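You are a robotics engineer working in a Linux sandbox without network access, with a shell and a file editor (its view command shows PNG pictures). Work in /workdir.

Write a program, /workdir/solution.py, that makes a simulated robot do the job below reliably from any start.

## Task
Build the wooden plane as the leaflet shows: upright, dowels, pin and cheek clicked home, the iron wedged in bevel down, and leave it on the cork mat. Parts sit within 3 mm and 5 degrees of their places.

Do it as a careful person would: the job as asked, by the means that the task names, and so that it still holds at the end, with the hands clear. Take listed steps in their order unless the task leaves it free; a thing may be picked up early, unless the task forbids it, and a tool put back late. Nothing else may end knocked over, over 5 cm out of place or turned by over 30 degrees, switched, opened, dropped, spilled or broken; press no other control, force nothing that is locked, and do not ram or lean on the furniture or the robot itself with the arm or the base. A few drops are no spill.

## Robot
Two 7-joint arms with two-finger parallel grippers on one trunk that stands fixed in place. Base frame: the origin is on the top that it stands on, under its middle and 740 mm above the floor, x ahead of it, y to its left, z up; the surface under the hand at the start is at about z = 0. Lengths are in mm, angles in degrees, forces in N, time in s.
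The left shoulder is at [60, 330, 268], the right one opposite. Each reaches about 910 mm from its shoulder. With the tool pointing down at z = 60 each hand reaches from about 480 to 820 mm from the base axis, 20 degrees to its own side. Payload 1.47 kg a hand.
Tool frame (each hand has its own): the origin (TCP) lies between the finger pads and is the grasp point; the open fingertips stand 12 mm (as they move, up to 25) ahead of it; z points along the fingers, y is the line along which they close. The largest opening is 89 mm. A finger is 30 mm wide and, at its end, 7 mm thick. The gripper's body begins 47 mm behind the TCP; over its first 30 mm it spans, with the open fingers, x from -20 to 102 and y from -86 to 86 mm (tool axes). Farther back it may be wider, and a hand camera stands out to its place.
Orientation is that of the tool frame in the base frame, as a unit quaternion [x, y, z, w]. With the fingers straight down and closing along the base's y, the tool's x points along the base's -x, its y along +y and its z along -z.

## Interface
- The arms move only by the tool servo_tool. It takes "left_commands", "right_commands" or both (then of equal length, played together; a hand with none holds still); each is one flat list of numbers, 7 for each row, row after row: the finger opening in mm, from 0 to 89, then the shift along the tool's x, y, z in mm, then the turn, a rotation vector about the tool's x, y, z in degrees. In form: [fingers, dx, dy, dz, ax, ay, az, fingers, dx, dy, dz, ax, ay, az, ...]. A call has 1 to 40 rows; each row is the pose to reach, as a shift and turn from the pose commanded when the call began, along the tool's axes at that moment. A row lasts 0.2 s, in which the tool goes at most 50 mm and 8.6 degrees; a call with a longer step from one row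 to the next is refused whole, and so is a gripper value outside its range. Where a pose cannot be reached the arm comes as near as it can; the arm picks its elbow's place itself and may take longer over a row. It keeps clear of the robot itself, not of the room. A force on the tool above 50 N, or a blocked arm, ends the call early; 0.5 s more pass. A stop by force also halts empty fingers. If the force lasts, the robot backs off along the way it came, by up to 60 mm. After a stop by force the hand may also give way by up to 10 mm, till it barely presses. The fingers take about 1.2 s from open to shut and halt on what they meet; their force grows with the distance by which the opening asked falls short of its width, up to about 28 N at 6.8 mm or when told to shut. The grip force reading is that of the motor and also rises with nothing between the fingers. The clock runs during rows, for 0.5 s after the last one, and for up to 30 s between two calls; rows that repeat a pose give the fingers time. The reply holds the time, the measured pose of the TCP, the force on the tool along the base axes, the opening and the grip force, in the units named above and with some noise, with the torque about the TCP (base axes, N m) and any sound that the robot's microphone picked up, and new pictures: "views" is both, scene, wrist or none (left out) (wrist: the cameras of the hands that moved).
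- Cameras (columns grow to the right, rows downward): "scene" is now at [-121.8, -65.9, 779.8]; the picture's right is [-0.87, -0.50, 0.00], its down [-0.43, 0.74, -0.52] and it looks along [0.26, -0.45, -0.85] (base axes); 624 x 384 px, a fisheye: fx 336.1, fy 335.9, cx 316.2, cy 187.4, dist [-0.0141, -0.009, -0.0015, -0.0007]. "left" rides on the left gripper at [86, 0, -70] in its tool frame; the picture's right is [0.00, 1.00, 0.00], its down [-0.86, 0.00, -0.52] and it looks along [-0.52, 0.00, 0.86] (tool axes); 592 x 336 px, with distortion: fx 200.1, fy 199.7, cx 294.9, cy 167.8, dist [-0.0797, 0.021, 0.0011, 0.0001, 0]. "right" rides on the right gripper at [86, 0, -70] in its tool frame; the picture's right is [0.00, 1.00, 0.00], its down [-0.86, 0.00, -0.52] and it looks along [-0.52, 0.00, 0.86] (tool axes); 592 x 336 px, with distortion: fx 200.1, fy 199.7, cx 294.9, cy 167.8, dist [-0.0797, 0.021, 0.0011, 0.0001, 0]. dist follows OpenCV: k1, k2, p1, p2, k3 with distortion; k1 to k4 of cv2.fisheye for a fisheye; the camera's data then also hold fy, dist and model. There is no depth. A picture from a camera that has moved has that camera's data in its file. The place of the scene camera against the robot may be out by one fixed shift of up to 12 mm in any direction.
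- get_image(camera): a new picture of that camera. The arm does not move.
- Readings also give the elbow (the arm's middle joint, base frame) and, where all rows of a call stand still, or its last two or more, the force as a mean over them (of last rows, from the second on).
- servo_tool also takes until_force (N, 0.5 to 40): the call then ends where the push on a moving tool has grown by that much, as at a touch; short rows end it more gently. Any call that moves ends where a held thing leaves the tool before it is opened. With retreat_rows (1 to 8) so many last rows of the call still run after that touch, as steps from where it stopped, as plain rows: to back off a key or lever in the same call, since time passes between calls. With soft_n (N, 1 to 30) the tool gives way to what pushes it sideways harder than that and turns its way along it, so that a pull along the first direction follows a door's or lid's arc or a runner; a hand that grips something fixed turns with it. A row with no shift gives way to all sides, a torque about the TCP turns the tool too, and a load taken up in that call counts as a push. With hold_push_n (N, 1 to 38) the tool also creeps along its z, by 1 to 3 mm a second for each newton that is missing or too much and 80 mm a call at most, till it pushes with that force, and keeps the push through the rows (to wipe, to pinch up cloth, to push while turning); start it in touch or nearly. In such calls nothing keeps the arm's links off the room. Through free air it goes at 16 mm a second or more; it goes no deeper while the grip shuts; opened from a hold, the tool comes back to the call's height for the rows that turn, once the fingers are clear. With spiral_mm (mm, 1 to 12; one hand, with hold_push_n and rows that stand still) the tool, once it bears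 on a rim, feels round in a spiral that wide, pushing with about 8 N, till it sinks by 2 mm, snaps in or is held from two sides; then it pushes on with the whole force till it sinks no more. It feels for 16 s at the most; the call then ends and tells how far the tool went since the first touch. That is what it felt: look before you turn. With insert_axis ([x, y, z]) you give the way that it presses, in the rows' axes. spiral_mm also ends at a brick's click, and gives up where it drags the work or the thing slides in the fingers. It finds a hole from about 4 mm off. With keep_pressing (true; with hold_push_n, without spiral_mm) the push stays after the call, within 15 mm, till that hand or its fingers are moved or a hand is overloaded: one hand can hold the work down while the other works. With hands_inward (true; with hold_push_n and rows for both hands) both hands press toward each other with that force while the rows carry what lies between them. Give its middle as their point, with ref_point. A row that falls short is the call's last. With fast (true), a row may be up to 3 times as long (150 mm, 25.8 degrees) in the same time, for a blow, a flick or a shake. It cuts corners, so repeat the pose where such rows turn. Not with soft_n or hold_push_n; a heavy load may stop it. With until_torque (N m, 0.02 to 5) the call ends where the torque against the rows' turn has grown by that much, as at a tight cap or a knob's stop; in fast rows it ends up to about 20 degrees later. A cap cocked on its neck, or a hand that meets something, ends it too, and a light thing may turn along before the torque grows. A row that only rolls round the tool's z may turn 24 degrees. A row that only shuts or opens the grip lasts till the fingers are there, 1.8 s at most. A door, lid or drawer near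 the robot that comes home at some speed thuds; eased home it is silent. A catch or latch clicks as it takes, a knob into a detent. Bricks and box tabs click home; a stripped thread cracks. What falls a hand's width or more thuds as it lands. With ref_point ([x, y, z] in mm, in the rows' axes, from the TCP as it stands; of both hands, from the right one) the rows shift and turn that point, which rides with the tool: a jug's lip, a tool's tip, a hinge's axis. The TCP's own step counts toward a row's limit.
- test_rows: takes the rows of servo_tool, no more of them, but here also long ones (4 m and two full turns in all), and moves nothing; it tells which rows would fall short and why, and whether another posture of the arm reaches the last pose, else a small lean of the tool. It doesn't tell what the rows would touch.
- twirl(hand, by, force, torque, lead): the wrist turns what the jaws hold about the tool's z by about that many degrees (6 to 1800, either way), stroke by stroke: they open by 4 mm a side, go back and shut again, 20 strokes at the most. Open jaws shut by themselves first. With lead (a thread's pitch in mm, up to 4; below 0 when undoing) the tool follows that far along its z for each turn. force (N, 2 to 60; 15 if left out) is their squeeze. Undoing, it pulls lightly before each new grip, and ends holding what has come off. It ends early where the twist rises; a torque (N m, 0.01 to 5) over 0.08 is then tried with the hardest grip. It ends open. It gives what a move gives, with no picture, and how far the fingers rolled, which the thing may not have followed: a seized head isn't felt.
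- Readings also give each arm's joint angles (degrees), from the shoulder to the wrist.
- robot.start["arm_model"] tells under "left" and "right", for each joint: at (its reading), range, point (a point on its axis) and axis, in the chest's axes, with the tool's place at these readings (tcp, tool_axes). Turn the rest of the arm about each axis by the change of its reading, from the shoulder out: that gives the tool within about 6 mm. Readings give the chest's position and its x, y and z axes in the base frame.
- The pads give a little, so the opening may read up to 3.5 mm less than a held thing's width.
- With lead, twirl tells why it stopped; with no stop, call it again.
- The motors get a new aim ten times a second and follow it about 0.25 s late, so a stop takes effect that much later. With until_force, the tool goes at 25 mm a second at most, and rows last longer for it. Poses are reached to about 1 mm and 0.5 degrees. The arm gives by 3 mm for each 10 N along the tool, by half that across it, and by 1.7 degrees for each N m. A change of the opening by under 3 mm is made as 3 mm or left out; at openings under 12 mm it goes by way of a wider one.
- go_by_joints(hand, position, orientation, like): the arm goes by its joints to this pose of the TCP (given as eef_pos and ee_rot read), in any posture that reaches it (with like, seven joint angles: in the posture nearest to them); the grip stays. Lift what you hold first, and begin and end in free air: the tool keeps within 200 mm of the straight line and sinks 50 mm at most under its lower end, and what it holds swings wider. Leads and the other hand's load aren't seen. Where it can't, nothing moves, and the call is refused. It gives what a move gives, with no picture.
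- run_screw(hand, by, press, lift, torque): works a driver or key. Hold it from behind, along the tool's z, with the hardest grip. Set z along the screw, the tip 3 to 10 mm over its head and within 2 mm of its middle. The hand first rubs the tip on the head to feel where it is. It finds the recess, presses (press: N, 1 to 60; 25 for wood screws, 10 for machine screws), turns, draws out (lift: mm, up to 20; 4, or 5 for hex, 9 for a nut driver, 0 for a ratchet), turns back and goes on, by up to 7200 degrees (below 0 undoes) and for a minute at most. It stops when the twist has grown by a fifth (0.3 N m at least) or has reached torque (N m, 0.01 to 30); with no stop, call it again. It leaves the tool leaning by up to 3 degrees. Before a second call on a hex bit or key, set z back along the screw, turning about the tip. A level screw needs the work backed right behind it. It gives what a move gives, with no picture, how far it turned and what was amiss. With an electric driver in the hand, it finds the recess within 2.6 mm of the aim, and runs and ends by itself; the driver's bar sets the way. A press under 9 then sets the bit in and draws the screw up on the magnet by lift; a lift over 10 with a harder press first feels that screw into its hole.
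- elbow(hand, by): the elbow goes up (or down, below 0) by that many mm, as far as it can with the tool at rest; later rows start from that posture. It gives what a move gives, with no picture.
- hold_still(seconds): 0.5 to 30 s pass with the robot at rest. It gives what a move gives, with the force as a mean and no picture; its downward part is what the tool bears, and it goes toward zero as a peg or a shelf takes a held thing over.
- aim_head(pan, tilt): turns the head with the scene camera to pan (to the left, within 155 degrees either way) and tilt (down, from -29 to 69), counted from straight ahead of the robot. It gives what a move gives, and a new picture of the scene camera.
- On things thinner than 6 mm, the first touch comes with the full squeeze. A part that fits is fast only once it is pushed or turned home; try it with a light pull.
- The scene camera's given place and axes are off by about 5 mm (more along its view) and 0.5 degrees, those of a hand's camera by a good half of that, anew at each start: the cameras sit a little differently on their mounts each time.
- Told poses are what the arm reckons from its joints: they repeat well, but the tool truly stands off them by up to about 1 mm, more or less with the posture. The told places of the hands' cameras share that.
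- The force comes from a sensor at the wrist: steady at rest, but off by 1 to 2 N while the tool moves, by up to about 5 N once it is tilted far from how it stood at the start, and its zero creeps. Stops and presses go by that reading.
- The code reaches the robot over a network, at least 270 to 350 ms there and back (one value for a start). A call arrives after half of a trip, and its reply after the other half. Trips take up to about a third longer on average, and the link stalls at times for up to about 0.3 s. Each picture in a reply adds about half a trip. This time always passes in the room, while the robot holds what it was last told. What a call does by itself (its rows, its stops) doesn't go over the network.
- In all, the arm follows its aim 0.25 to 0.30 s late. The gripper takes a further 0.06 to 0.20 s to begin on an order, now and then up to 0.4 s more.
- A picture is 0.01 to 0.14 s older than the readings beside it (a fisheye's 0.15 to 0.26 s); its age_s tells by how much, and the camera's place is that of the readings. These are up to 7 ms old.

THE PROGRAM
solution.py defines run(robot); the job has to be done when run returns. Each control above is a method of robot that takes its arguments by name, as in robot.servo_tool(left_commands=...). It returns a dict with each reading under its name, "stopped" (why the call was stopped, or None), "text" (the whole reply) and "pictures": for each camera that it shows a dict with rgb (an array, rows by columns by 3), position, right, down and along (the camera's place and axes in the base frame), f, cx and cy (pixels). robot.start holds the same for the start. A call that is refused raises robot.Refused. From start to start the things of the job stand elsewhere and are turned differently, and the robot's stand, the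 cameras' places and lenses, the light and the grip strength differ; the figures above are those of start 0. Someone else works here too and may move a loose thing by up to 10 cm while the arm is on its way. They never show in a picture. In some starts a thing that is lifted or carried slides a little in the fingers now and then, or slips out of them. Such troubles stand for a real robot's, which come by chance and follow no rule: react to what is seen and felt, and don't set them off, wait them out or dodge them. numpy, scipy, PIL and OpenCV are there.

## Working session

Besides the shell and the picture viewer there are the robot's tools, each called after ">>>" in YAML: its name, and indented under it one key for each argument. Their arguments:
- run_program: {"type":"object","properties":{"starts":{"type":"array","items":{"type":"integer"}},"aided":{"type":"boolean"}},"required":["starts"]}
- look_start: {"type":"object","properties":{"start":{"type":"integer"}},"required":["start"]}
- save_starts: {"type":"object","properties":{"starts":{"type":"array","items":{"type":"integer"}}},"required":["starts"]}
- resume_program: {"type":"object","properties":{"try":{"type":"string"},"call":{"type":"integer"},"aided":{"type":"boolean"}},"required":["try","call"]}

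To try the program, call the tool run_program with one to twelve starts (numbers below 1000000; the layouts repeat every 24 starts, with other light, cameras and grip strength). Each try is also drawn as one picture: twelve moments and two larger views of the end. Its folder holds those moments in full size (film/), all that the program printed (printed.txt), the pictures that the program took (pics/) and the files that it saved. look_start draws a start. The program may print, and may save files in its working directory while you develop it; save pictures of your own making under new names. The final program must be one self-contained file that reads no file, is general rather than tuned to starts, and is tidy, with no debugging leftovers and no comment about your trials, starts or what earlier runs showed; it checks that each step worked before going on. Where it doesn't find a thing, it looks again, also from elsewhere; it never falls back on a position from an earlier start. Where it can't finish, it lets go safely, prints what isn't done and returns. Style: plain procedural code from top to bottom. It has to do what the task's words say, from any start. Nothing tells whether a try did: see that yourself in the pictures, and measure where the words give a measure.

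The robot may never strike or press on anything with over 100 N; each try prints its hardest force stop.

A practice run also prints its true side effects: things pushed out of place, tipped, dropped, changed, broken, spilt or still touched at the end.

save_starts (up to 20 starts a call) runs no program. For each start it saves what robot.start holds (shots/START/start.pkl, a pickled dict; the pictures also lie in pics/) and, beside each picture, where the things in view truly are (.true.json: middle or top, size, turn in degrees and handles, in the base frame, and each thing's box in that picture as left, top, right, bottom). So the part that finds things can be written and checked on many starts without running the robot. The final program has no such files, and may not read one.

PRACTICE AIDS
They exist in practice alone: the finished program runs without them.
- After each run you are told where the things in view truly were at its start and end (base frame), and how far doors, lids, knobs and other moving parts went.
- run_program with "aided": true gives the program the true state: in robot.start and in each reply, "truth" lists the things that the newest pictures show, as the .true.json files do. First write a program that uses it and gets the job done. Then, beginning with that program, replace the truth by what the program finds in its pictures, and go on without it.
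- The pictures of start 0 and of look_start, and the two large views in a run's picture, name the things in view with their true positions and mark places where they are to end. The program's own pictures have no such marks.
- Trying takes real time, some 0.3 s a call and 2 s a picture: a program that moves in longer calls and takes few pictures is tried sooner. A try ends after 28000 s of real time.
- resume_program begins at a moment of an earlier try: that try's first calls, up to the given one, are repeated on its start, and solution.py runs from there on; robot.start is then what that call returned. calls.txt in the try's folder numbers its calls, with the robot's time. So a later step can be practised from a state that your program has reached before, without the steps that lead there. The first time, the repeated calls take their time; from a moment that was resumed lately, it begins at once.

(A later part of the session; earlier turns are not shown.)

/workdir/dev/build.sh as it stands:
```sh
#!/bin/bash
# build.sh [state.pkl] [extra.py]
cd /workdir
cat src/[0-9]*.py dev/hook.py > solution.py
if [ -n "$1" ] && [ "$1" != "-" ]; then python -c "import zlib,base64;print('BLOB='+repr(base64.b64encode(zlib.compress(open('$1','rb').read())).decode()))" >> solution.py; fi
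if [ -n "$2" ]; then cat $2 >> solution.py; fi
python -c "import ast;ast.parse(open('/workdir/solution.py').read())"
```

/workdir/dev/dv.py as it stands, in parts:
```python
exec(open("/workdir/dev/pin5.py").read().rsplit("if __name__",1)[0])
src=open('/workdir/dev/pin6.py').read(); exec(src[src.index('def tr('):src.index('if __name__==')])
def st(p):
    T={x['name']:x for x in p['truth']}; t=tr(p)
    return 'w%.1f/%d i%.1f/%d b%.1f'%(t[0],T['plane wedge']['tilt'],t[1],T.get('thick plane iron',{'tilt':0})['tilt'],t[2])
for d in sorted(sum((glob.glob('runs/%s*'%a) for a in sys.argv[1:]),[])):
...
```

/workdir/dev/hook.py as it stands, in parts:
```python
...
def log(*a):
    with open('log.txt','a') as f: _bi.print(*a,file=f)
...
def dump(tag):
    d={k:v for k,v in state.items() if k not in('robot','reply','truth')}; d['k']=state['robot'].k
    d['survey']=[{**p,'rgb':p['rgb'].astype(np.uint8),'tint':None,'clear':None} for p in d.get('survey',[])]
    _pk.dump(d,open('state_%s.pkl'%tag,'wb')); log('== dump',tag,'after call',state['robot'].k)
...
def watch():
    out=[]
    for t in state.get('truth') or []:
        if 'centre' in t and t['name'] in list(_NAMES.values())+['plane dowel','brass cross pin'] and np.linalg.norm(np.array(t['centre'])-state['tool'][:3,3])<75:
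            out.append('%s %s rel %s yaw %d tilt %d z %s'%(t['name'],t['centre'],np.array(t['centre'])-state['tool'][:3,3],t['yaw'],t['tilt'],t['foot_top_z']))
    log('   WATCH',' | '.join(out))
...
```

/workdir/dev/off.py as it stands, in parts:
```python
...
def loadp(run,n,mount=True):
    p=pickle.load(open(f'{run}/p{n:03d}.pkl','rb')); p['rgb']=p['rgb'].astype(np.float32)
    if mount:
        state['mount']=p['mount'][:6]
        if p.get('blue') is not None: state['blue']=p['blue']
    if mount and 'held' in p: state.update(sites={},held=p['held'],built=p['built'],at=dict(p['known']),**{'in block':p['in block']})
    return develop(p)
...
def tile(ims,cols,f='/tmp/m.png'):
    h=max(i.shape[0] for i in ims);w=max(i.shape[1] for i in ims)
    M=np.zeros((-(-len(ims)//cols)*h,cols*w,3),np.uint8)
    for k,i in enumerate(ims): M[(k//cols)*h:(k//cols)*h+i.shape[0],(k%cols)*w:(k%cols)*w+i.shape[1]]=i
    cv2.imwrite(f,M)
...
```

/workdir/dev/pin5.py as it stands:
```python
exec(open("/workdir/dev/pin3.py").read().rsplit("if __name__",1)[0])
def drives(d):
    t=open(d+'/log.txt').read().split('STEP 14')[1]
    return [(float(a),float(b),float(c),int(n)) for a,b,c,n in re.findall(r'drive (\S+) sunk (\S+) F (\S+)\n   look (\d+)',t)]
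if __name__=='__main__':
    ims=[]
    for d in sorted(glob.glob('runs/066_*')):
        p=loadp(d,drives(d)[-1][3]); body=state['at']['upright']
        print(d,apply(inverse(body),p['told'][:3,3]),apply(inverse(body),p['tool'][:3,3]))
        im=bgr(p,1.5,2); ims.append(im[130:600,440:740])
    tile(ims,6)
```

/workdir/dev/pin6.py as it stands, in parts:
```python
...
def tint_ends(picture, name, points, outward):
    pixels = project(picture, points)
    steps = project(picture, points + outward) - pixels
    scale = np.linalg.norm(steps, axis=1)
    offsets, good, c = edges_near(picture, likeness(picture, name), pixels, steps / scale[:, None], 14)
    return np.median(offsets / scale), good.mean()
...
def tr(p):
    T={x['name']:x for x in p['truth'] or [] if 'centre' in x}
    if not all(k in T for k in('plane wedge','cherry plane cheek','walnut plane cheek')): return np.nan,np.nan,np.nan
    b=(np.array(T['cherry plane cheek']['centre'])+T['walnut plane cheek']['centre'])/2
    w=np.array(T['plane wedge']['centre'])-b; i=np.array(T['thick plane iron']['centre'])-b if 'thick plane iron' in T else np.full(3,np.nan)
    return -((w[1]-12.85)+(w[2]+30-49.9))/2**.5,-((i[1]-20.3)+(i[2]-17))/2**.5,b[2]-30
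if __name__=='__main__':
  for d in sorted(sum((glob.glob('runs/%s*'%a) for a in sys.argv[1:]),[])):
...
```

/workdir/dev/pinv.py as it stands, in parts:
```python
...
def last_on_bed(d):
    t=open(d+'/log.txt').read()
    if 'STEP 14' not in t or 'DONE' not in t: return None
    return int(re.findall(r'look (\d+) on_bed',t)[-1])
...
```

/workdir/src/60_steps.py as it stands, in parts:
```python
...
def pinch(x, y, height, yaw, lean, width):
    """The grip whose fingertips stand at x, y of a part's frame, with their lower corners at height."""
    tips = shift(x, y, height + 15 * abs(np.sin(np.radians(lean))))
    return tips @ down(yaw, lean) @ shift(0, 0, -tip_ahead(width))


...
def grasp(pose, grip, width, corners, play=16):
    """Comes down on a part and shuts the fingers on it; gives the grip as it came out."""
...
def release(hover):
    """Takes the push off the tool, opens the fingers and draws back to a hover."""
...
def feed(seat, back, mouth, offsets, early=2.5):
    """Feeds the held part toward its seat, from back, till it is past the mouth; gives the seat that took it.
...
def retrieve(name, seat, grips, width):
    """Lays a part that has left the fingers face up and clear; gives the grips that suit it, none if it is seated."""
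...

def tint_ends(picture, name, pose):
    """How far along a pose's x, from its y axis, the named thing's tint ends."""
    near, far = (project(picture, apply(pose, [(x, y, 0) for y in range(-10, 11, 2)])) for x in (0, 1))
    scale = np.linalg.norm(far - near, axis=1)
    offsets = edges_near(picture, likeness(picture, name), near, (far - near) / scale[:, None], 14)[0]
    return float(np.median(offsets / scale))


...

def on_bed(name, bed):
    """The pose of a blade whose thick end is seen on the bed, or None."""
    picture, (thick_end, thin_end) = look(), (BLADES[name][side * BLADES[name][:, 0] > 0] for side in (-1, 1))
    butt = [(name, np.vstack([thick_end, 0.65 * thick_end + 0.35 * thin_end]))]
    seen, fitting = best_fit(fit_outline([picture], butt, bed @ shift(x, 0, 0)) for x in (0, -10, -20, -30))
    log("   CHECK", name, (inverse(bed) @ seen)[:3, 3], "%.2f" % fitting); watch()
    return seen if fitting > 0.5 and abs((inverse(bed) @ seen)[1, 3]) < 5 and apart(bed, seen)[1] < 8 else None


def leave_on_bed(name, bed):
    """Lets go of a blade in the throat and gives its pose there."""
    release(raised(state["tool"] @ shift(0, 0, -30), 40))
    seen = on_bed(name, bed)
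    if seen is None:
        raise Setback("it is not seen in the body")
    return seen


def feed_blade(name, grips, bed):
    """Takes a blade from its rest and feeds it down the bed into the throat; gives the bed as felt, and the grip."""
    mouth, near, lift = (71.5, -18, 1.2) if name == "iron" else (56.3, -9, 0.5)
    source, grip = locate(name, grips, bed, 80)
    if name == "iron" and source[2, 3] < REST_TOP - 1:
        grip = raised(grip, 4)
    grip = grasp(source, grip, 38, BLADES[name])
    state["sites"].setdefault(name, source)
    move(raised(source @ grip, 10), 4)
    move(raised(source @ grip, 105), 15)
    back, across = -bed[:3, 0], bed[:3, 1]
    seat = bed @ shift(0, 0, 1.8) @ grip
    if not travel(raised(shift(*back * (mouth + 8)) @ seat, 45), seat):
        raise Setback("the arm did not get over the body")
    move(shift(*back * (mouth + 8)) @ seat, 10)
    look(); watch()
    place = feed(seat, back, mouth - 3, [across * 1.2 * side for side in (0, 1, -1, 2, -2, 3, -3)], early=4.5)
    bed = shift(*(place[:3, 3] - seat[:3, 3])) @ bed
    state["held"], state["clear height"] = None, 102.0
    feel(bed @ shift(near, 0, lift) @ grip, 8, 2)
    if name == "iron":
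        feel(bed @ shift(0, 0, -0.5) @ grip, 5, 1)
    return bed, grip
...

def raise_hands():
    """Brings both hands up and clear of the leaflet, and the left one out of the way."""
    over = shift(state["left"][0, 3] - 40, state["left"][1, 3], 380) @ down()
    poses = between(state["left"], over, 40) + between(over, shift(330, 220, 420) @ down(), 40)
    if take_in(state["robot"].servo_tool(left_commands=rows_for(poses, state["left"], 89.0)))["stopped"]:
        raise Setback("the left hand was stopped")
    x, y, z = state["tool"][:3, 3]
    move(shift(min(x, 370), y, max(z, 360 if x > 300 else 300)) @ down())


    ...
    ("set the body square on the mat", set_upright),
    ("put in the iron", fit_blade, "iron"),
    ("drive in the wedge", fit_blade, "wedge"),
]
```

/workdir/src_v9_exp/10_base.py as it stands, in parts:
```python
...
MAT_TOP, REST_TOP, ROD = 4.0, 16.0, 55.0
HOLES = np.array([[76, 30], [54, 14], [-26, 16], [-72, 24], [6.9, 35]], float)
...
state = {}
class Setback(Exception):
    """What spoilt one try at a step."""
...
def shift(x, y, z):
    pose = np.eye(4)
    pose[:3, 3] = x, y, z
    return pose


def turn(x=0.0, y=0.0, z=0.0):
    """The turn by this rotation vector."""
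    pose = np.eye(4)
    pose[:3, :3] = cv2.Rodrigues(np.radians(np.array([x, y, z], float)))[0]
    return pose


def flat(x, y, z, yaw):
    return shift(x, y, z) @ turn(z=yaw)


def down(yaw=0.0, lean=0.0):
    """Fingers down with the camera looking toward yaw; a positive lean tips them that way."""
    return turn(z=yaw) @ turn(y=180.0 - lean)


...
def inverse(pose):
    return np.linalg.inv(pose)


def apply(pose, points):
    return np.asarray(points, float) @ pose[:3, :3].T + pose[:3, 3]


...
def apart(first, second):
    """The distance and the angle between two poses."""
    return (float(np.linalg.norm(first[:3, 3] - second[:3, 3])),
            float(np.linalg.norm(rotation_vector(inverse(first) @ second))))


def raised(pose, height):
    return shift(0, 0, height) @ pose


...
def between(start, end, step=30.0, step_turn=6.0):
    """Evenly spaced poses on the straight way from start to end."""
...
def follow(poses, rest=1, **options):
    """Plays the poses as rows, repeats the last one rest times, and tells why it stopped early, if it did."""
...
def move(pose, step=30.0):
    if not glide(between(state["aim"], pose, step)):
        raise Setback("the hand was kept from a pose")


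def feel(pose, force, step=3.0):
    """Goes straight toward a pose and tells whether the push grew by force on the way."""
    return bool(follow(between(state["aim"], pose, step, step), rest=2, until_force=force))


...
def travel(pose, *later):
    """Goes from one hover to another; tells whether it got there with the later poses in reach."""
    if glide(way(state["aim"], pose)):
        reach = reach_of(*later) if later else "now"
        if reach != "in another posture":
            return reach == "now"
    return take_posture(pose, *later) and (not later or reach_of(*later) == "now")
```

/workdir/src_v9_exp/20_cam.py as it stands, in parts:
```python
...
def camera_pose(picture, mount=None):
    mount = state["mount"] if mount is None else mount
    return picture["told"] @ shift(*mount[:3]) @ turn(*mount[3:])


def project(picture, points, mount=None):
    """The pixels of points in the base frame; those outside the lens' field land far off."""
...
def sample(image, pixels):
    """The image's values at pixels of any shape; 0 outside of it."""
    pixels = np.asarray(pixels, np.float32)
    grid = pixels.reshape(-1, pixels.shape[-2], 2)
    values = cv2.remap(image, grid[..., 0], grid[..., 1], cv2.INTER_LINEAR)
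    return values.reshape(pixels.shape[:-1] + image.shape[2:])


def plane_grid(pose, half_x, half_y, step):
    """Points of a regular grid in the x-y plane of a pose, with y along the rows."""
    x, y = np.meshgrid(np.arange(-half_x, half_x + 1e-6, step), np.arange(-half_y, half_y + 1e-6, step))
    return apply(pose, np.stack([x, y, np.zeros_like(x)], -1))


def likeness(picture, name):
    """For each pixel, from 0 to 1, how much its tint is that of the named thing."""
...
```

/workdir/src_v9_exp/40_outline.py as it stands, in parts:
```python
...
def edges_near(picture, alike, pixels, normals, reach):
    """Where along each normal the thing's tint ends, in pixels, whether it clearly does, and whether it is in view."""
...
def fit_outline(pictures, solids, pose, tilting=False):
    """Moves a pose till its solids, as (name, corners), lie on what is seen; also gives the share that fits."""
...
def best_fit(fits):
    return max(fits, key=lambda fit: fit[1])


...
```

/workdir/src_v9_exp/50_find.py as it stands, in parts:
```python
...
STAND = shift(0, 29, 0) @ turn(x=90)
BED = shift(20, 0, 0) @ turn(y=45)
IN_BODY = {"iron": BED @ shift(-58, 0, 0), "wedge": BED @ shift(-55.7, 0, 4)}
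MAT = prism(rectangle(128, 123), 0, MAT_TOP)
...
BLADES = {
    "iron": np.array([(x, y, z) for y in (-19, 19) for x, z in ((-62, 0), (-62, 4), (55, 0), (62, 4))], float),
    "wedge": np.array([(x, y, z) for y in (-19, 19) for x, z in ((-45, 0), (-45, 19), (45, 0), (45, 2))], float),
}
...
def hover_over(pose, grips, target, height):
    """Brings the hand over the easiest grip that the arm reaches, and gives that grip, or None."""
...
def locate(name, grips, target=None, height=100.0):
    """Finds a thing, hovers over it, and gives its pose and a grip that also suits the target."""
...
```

```bash
cd /workdir; cat > dev/sweep.py <<'E'
exec(open("/workdir/dev/pin5.py").read().rsplit("if __name__",1)[0])
ims=[]
for d in sys.argv[1:]:
    ns=[int(n) for n in re.findall(r'look (\d+) sweep',open(d+'/log.txt').read())]
    P=[loadp(d,n) for n in ns]; body=state['at']['upright']; T={x['name']:x for x in P[5]['truth']}
    print(d,'true wedge',apply(inverse(body),T['plane wedge']['centre']),'pin',apply(inverse(body),T['brass cross pin']['centre']),'iron',apply(inverse(body),T['thick plane iron']['centre']),'cheeks',apply(inverse(body),(np.array(T['cherry plane cheek']['centre'])+T['walnut plane cheek']['centre'])/2))
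    s0=apply(inverse(body),(np.array(T['cherry plane cheek']['centre'])+T['walnut plane cheek']['centre'])/2)[0]
    F={'iron butt':(-64.8,84.8),'wedge butt':(-48.6,78.5),'wedge shade':(-33.8,84.5),'pin back':(1.9,35),'pin front':(11.9,35),'toe top':(52.6,52),'wedge tip':(14.8,14.5)}
    for name,(x0,z0) in F.items():
        A=[];b=[];o=[]
        for p in P:
            c=apply(inverse(body),camera_pose(p)[:3,3]); xs=np.arange(-6,6.01,0.1)+x0+s0
            pts=np.array([[(x,y,z0) for x in xs] for y in range(-10,11)],float); uv=project(p,apply(body,pts)).astype(np.float32)
            if sample(p['clear'],uv).mean()<0.99: continue
            col=cv2.remap(p['rgb'].astype(np.float32),uv[...,0],uv[...,1],cv2.INTER_CUBIC).mean(0)
            col=cv2.GaussianBlur(col[None],(0,0),3)[0]
            g=np.linalg.norm(np.gradient(col,axis=0),axis=1); g[abs(xs-x0-s0)>3.5]=0; k=g.argmax()
            w=np.clip(g-0.5*g[k],0,None)*(abs(xs-xs[k])<1.5); x=(w*xs).sum()/w.sum()
            t=(x-c[0])/(c[2]-z0); o.append((t,x-s0))
        o=np.array(o)
        if len(o)>2:
            a=np.polyfit(o[:,0],o[:,1],1); print('  %-12s x %.2f z %.1f  |'%(name,a[1],z0+a[0]),' '.join('%.2f:%.1f'%tuple(v) for v in o))
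    for p in (P[1],P[4],P[7]):
        im=bgr(p,1.5,4); c=(project(p,apply(body,[[-15,0,60]]))[0]*4).astype(int); im=np.pad(im,((400,400),(400,400),(0,0))); ims.append(im[c[1]+400-330:c[1]+400+330,c[0]+400-170:c[0]+400+170])
tile(ims[:3],3)
E
python dev/sweep.py runs/073_start234 runs/074_start227
```

```text
runs/073_start234 true wedge [-14.32   0.64  48.  ] pin [ 7.66 -1.55 35.  ] iron [-19.32   0.68  42.  ] cheeks [ 0.67  0.01 26.  ]
  iron butt    x -64.70 z 91.5  | 0.40:-62.5 0.31:-62.9 0.20:-63.1 0.11:-63.6 0.02:-64.1 -0.08:-64.3 -0.20:-67.1 -0.29:-67.4 -0.39:-67.5 -0.48:-67.2
  wedge butt   x -50.23 z 79.2  | 0.46:-49.8 0.38:-50.0 0.29:-49.9 0.20:-50.1 0.11:-50.4 0.02:-50.1 -0.07:-50.2 -0.16:-50.3 -0.25:-50.5 -0.34:-50.4 -0.43:-50.5
  wedge shade  x -35.24 z 87.7  | 0.62:-31.1 0.51:-34.6 0.41:-34.5 0.32:-34.7 0.23:-35.0 0.13:-35.2 0.04:-35.1 -0.06:-35.6 -0.16:-35.7 -0.25:-35.7 -0.34:-35.9
  pin back     x 1.95 z 37.7  | 0.64:3.6 0.58:3.5 0.50:3.4 0.44:3.2 0.37:2.9 0.30:2.8 0.23:2.6 0.16:2.2 0.09:2.0 0.02:2.1 -0.05:1.8
  pin front    x 9.54 z 38.0  | 0.68:11.5 0.62:11.4 0.55:11.5 0.48:10.8 0.41:10.6 0.34:10.6 0.27:10.6 0.20:10.1 0.12:9.3 0.06:9.8 -0.01:9.8
  toe top      x 49.87 z 52.5  | 0.98:50.3 0.91:50.6 0.83:50.5 0.76:50.2 0.68:50.2 0.60:50.3 0.53:49.8 0.45:49.7 0.38:50.0 0.30:50.4 0.22:50.2
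  wedge tip    x 12.55 z 19.3  | 0.64:16.8 0.58:15.3 0.50:13.8 0.44:12.3 0.38:12.7 0.34:17.4 0.27:16.1 0.20:14.1 0.13:12.0 0.06:11.6 0.01:13.1
runs/074_start227 true wedge [-13.91  -0.99  47.  ] pin [ 6.08 -2.14 35.  ] iron [-20.92  -1.94  43.  ] cheeks [-0.41 -0.59 26.  ]
  iron butt    x -63.30 z 90.7  | 0.37:-61.6 0.28:-61.6 0.19:-61.8 0.09:-62.1 -0.00:-62.4 -0.12:-65.4 -0.21:-65.4 -0.30:-65.4 -0.40:-65.5 -0.49:-65.4
  wedge butt   x -47.26 z 77.6  | 0.45:-47.7 0.36:-47.5 0.28:-47.4 0.18:-47.6 0.10:-47.4 0.01:-47.2 -0.08:-47.3 -0.16:-47.0 -0.25:-46.9 -0.34:-46.9 -0.43:-47.0
  wedge shade  x -32.58 z 83.4  | 0.57:-32.3 0.49:-32.2 0.37:-36.5 0.30:-32.6 0.21:-32.5 0.12:-32.2 0.02:-32.3 -0.07:-32.3 -0.16:-32.2 -0.25:-32.3 -0.34:-32.4
  pin back     x 4.04 z 35.2  | 0.60:2.0 0.56:5.0 0.49:4.9 0.42:4.7 0.35:4.4 0.28:4.4 0.21:4.3 0.14:4.1 0.07:3.9 0.00:3.9 -0.06:3.5
  pin front    x 11.98 z 37.9  | 0.67:13.7 0.60:13.7 0.53:13.8 0.46:13.7 0.39:13.4 0.32:12.9 0.25:12.3 0.19:12.5 0.11:12.0 0.05:12.4 -0.02:12.1
  toe top      x 51.79 z 53.0  | 0.88:52.7 0.81:52.7 0.73:52.4 0.66:52.4 0.59:52.5 0.51:52.2 0.43:52.3 0.36:52.2 0.29:52.3 0.21:51.8
  wedge tip    x 12.73 z 18.1  | 0.60:14.4 0.56:16.9 0.49:15.3 0.42:13.5 0.35:12.0 0.29:11.6 0.23:12.1 0.19:16.3 0.11:14.3 0.05:13.4 -0.02:12.1
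```

View /tmp/m.png

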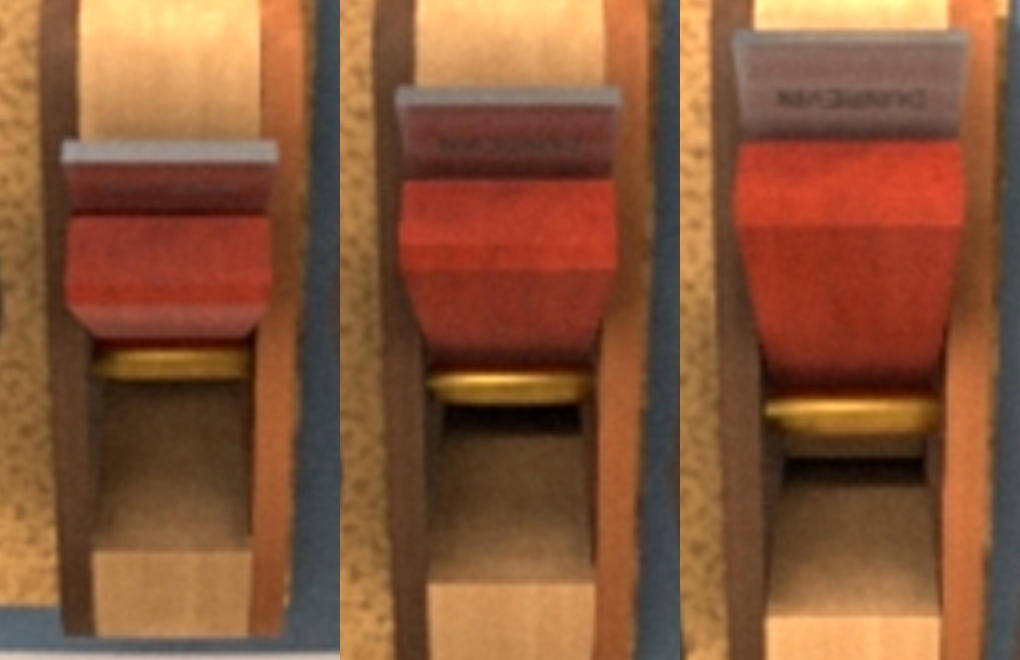

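```bash
cd /workdir; cat > dev/est.py <<'E'
exec(open("/workdir/dev/pin5.py").read().rsplit("if __name__",1)[0])
src=open('/workdir/dev/pin6.py').read(); exec(src[src.index('def tr('):src.index('if __name__==')])
def step_at(p,pose,reach,weights):
    xs=np.arange(-reach,reach+.01,0.2); g=plane_grid(pose,reach,10,0.2)[::5]
    col=sample(p['rgb'],project(p,g)).mean(0); col=cv2.GaussianBlur(col[None],(0,0),3)[0]
    r=np.gradient(col@weights); k=r.argmax(); w=np.clip(r-0.5*r[k],0,None)*(abs(xs-xs[k])<2); return (w*xs).sum()/w.sum()
R=[]
for d in sorted(glob.glob('runs/0[4-7]*_start*')):
    try:
        n=last_on_bed(d)
        if n is None: continue
        p=loadp(d,n); body=state['at']['upright']; w,i,b=tr(p)
    except Exception as e: continue
    if not np.isfinite(w) or abs(w)>6: continue
    c=apply(inverse(body),p['told'][:3,3]); pin=body@shift(6.9,0,35); x,_,z=apply(inverse(pin),p['told'][:3,3])
    s1=tint_ends(p,'pin',pin@shift(4*np.hypot(x,z)/z,0,0))
    s2=step_at(p,body@shift(52.7,0,52),9,np.array([1,1,1.]))
    o=[]
    for s in (s1,s2):
        bed=body@shift(s,0,0)@BED@shift(-55.7,0,4)
        o+=[-tint_ends(p,'wedge',bed@flat(-45,0,0,180)),-tint_ends(p,'wedge',bed@flat(-45.2,0,3.2,180)),step_at(p,bed@shift(-45.2,0,3.2),10,np.array([1,-1,-.5]))]
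    T={x['name']:x for x in p['truth']}; s0=apply(inverse(body),(np.array(T['cherry plane cheek']['centre'])+T['walnut plane cheek']['centre'])/2)[0]
    R.append([c[0],w,b,s1-s0,s2-s0,*(np.array(o)-w)])
R=np.array(R); pickle.dump(R,open('/tmp/est.pkl','wb')); print(len(R))
for lo,hi in((-80,-18),(-18,-5),(-5,20),(20,200)):
    m=(R[:,0]>=lo)&(R[:,0]<hi)
    if m.any(): print(lo,hi,m.sum(),'cam',R[m,0].mean().round(),'\n  med',np.median(R[m,3:],0).round(2),'\n  sd ',R[m,3:].std(0).round(2),'\n  max',abs(R[m,3:]-np.median(R[m,3:],0)).max(0).round(2))
print('all',np.median(R[:,3:],0).round(2),R[:,3:].std(0).round(2))
E
python dev/est.py
```

```text
126
-80 -18 12 cam -31.0 
  med [ 0.53 -1.24  0.23 -2.17 -2.56  2.74  0.37  0.04] 
  sd  [0.87 0.96 0.64 0.62 0.65 0.59 0.57 0.58] 
  max [1.55 1.83 1.67 1.59 1.78 1.42 1.3  1.51]
-18 -5 93 cam -7.0 
  med [ 1.01 -1.33 -0.05 -1.88 -2.12  2.53  0.7   0.59] 
  sd  [0.67 2.07 0.47 0.48 0.47 2.33 2.34 2.32] 
  max [2.08 7.32 1.3  1.34 1.33 7.58 7.59 7.58]
-5 20 21 cam -4.0 
  med [ 1.4  -1.2  -0.42 -2.18 -2.48  2.29  0.49  0.22] 
  sd  [0.58 2.02 0.54 0.52 0.55 2.48 2.47 2.54] 
  max [1.69 5.3  1.09 1.05 1.13 5.75 5.76 5.71]
all [ 1.02 -1.3  -0.07 -1.93 -2.16  2.45  0.54  0.38] [0.73 1.98 0.53 0.51 0.52 2.26 2.28 2.29]
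```

```bash
cd /workdir; python - <<'E'
s=open('src/50_find.py').read()
s=s.replace('IN_BODY = {"iron": BED @ shift(-58, 0, 0), "wedge": BED @ shift(-55.7, 0, 4)}','IN_BODY = {"iron": BED @ shift(-58, 0, 0), "wedge": BED @ shift(-58, 0, 4)}')
open('src/50_find.py','w').write(s)
s=open('src/60_steps.py').read()
a=s.index('def tint_ends('); b=s.index('def raise_hands')
s=s[:a]+'''def on_bed(name, bed):
    """The pose of a blade whose thick end is seen on the bed, or None."""
    picture, (thick_end, thin_end) = look(), (BLADES[name][side * BLADES[name][:, 0] > 0] for side in (-1, 1))
    butt = [(name, np.vstack([thick_end, 0.65 * thick_end + 0.35 * thin_end]))]
    seen, fitting = best_fit(fit_outline([picture], butt, bed @ shift(x, 0, 0)) for x in (0, -10, -20, -30))
    log("   CHECK", name, (inverse(bed) @ seen)[:3, 3], "%.2f" % fitting); watch()
    return seen if fitting > 0.5 and abs((inverse(bed) @ seen)[1, 3]) < 5 and apart(bed, seen)[1] < 8 else None


def leave_on_bed(name, bed):
    """Lets go of a blade in the throat and gives its pose there."""
    release(raised(state["tool"] @ shift(0, 0, -30), 40))
    seen = on_bed(name, bed)
    if seen is None:
        raise Setback("it is not seen in the body")
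    return seen


def feed_blade(name, grips, bed):
    """Takes a blade from its rest and feeds it down the bed into the throat; gives the bed as felt, and the grip."""
    mouth, near, lift = (71.5, -18, 1.2) if name == "iron" else (54, -6.7, 0.5)
    source, grip = locate(name, grips, bed, 80)
    if name == "iron" and source[2, 3] < REST_TOP - 1:
        grip = raised(grip, 4)
    grip = grasp(source, grip, 38, BLADES[name])
    state["sites"].setdefault(name, source)
    move(raised(source @ grip, 10), 4)
    move(raised(source @ grip, 105), 15)
    back, across = -bed[:3, 0], bed[:3, 1]
    seat = bed @ shift(0, 0, 1.8) @ grip
    if not travel(raised(shift(*back * (mouth + 8)) @ seat, 45), seat):
        raise Setback("the arm did not get over the body")
    move(shift(*back * (mouth + 8)) @ seat, 10)
    look(); watch()
    place = feed(seat, back, mouth - 3, [across * 1.2 * side for side in (0, 1, -1, 2, -2, 3, -3)], early=4.5)
    bed = shift(*(place[:3, 3] - seat[:3, 3])) @ bed
    state["held"], state["clear height"] = None, 102.0
    feel(bed @ shift(near, 0, lift) @ grip, 8, 2)
    if name == "iron":
        feel(bed @ shift(0, 0, -0.5) @ grip, 5, 1)
    return bed, grip


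def lay_in_throat(name, grips):
    """Lays a blade in the throat, unless it has slipped in; gives its place, the grip and its pose as seen."""
    bed = locate("upright", [shift(-20, 0, 42) @ down(180, -35)], height=90)[0] @ IN_BODY[name]
    if name in state["sites"]:
        grip = hover_over(bed, grips, None, 80)
        if grip is None:
            raise Setback("the arm did not get over the body")
        seen = on_bed(name, bed)
        if seen is not None:
            return bed, grip, seen
        grips = retrieve(name, bed, grips, 38)
        if not grips:
            raise Setback("it is not seen in the body")
    bed, grip = feed_blade(name, grips, bed)
    return bed, grip, leave_on_bed(name, bed)


def grasp_in_throat(name, pose, grip):
    grip = grasp(pose, grip, 38, BLADES[name])
    state["held"], state["clear height"] = None, 102.0
    return grip


def fit_iron():
    """Slides the iron down the bed, bevel down, till its edge stands on the mat."""
    grips = [pinch(-45, 0, -3.5, 180, -15, 38), pinch(-53, 0, -3, 0, 0, 38), pinch(-53, 0, -5, 0, -15, 38)]
    bed, grip, seen = lay_in_throat("iron", grips)
    for _ in range(3):
        if (inverse(bed) @ seen)[0, 3] > -4:
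            state["built"].append(("iron", apply(inverse(STAND) @ IN_BODY["iron"], BLADES["iron"])))
            return
        feel(bed @ shift(0, 0, -0.5) @ grasp_in_throat("iron", seen, grip), 5, 1)
        seen = leave_on_bed("iron", bed)
    raise Setback("it does not go down to the sole")


def tint_ends(picture, name, pose):
    """How far along a pose's x, from its y axis, the named thing's tint ends."""
    near, far = (project(picture, apply(pose, [(x, y, 0) for y in range(-10, 11, 2)])) for x in (0, 1))
    scale = np.linalg.norm(far - near, axis=1)
    offsets = edges_near(picture, likeness(picture, name), near, (far - near) / scale[:, None], 14)[0]
    return float(np.median(offsets / scale))


def wedge_depth(bed, seen):
    """The wedge's place, as the pin shows it, and how far past that place its butt is seen."""
    picture, pin = look(), bed @ inverse(IN_BODY["wedge"]) @ shift(HOLES[4, 0], 0, HOLES[4, 1])
    x, _, z = apply(inverse(pin), picture["told"][:3, 3])
    slid = tint_ends(picture, "pin", pin @ shift(5 * np.hypot(x, z) / z, 0, 0))
    bed = shift(*pin[:3, 0] * slid) @ bed
    depth = (inverse(bed) @ seen)[0, 3]
    depth -= tint_ends(picture, "wedge", bed @ flat(depth - 44, 0, 0, 180))
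    log("   DEPTH %.1f slid %.1f" % (depth, slid)); watch()
    return bed, depth


def drive_wedge(bed, depth, grip):
    """Grips the wedge where it rests in the throat, and takes it to its place under the pin.

    A loose iron slides forward on the mat and off the foot of the bed. So the wedge that lies on it is
    rocked up against the pin, till its tip has levered the iron back, and comes down flat as it goes in.
    """
    def tilted(along, pivot, rate):
        return bed @ shift(along + pivot, 0, 0) @ turn(y=rate * np.clip(3 - along, 0, 8)) @ shift(-pivot, 0, 0)

    grip = grasp_in_throat("wedge", tilted(depth, -10, -0.3), grip)
    rocked = [raised(tilted(along, 45, 0.45), -1) @ grip for along in np.linspace(depth, 0, 10)]
    follow(between(state["aim"], rocked[0], 1.5, 1.5) + rocked + [bed @ grip], rest=2, until_force=12)
    log("   drive 0 sunk 0 F 0")
    look(); watch()


def fit_wedge():
    """Sets the wedge between the iron and the pin, as deep as the leaflet shows it."""
    grips = [pinch(-30, 0, 1, yaw, lean, 38) for yaw, lean in ((180, -15), (0, 0), (0, -15), (0, 10))]
    bed, grip, seen = lay_in_throat("wedge", grips)
    for _ in range(4):
        bed, depth = wedge_depth(bed, seen)
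        if abs(depth) < 0.8:
            return
        drive_wedge(bed, depth, grip)
        seen = leave_on_bed("wedge", bed)
    raise Setback("it does not stay in its place")


'''+s[b:]
s=s.replace('''("put in the iron", fit_blade, "iron")''','''("put in the iron", fit_iron)''').replace('''("drive in the wedge", fit_blade, "wedge")''','''("wedge the iron in", fit_wedge)''')
open('src/60_steps.py','w').write(s)
s=open('dev/dv.py').read()
s=s.replace("%(t[0],T['plane wedge']","%(t[0]+3.4,T['plane wedge']")
open('dev/dv.py','w').write(s)
E
cat > dev/est2.py <<'E'
exec(open("/workdir/dev/pin5.py").read().rsplit("if __name__",1)[0])
src=open('/workdir/dev/pin6.py').read(); exec(src[src.index('def tr('):src.index('if __name__==')])
R=[]
for d in sorted(glob.glob('runs/0[4-7]*_start*')):
    try:
        n=last_on_bed(d)
        if n is None: continue
        p=loadp(d,n); body=state['at']['upright']; w,i,b=tr(p)
    except Exception as e: continue
    if not np.isfinite(w) or abs(w)>6: continue
    look=lambda:p; watch=lambda:0; bed=body@IN_BODY['wedge']
    R.append(wedge_depth(bed,on_bed('wedge',bed))[1]-(w+2.3))
R=np.array(R); print(len(R),np.median(R),R.std(),R.min(),R.max())
E
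python dev/est2.py; grep -n '"built"' src/*.py; sed -n 1,12p dev/off.py
```

```text
126 0.14339710975739872 0.5560736778556674 -1.3219429152344042 2.1606303613358637
src/50_find.py:29:        return [(tint, apply(STAND, corners)) for tint, corners in state["built"]], rectangle(95, 29), 40
src/50_find.py:30:    top = max(corners[:, 2].max() for tint, corners in state["built"] if tint in WOOD)
src/50_find.py:31:    return state["built"], WOOD["cherry"]["outline"], (9 + top) / 2
src/55_rod.py:15:    others = {"heel", "toe", "walnut", *BLADES} - {apart_from, *dict(state["built"])}
src/60_steps.py:336:    state["built"].append((name, apply(in_cheek, corners)))
src/60_steps.py:381:    state["built"].append(wood_solid(name, WOOD[name]["seat"]))
src/60_steps.py:494:            state["built"].append(("iron", apply(inverse(STAND) @ IN_BODY["iron"], BLADES["iron"])))
src/90_run.py:29:                  "built": [wood_solid("cherry")]})
import glob,pickle,sys,numpy as np,cv2
for f in sorted(glob.glob('/workdir/src/[0-8]*.py')): exec(compile(open(f).read(),f,'exec'))
np.set_printoptions(precision=2,suppress=True,linewidth=170)
state['model']=pickle.load(open('/workdir/shots/0/start.pkl','rb'))['arm_model']['right']; state['chest']=np.array([0,0,268.]); state['mount']=np.zeros(6)
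def loadp(run,n,mount=True):
    p=pickle.load(open(f'{run}/p{n:03d}.pkl','rb')); p['rgb']=p['rgb'].astype(np.float32)
    if mount:
        state['mount']=p['mount'][:6]
        if p.get('blue') is not None: state['blue']=p['blue']
    if mount and 'held' in p: state.update(sites={},held=p['held'],built=p['built'],at=dict(p['known']),**{'in block':p['in block']})
    return develop(p)
def truth(start):
```

```bash
cd /workdir; python - <<'E'
s=open('src/60_steps.py').read()
s=s.replace('''        if not grips:
            raise Setback("it is not seen in the body")
    bed, grip = feed_blade''','''        if not grips:
            hover_over(bed, [grip], None, 80)
            return bed, grip, bed
    bed, grip = feed_blade''')
open('src/60_steps.py','w').write(s)
E
dev/build.sh
```

```text
(no output)
```

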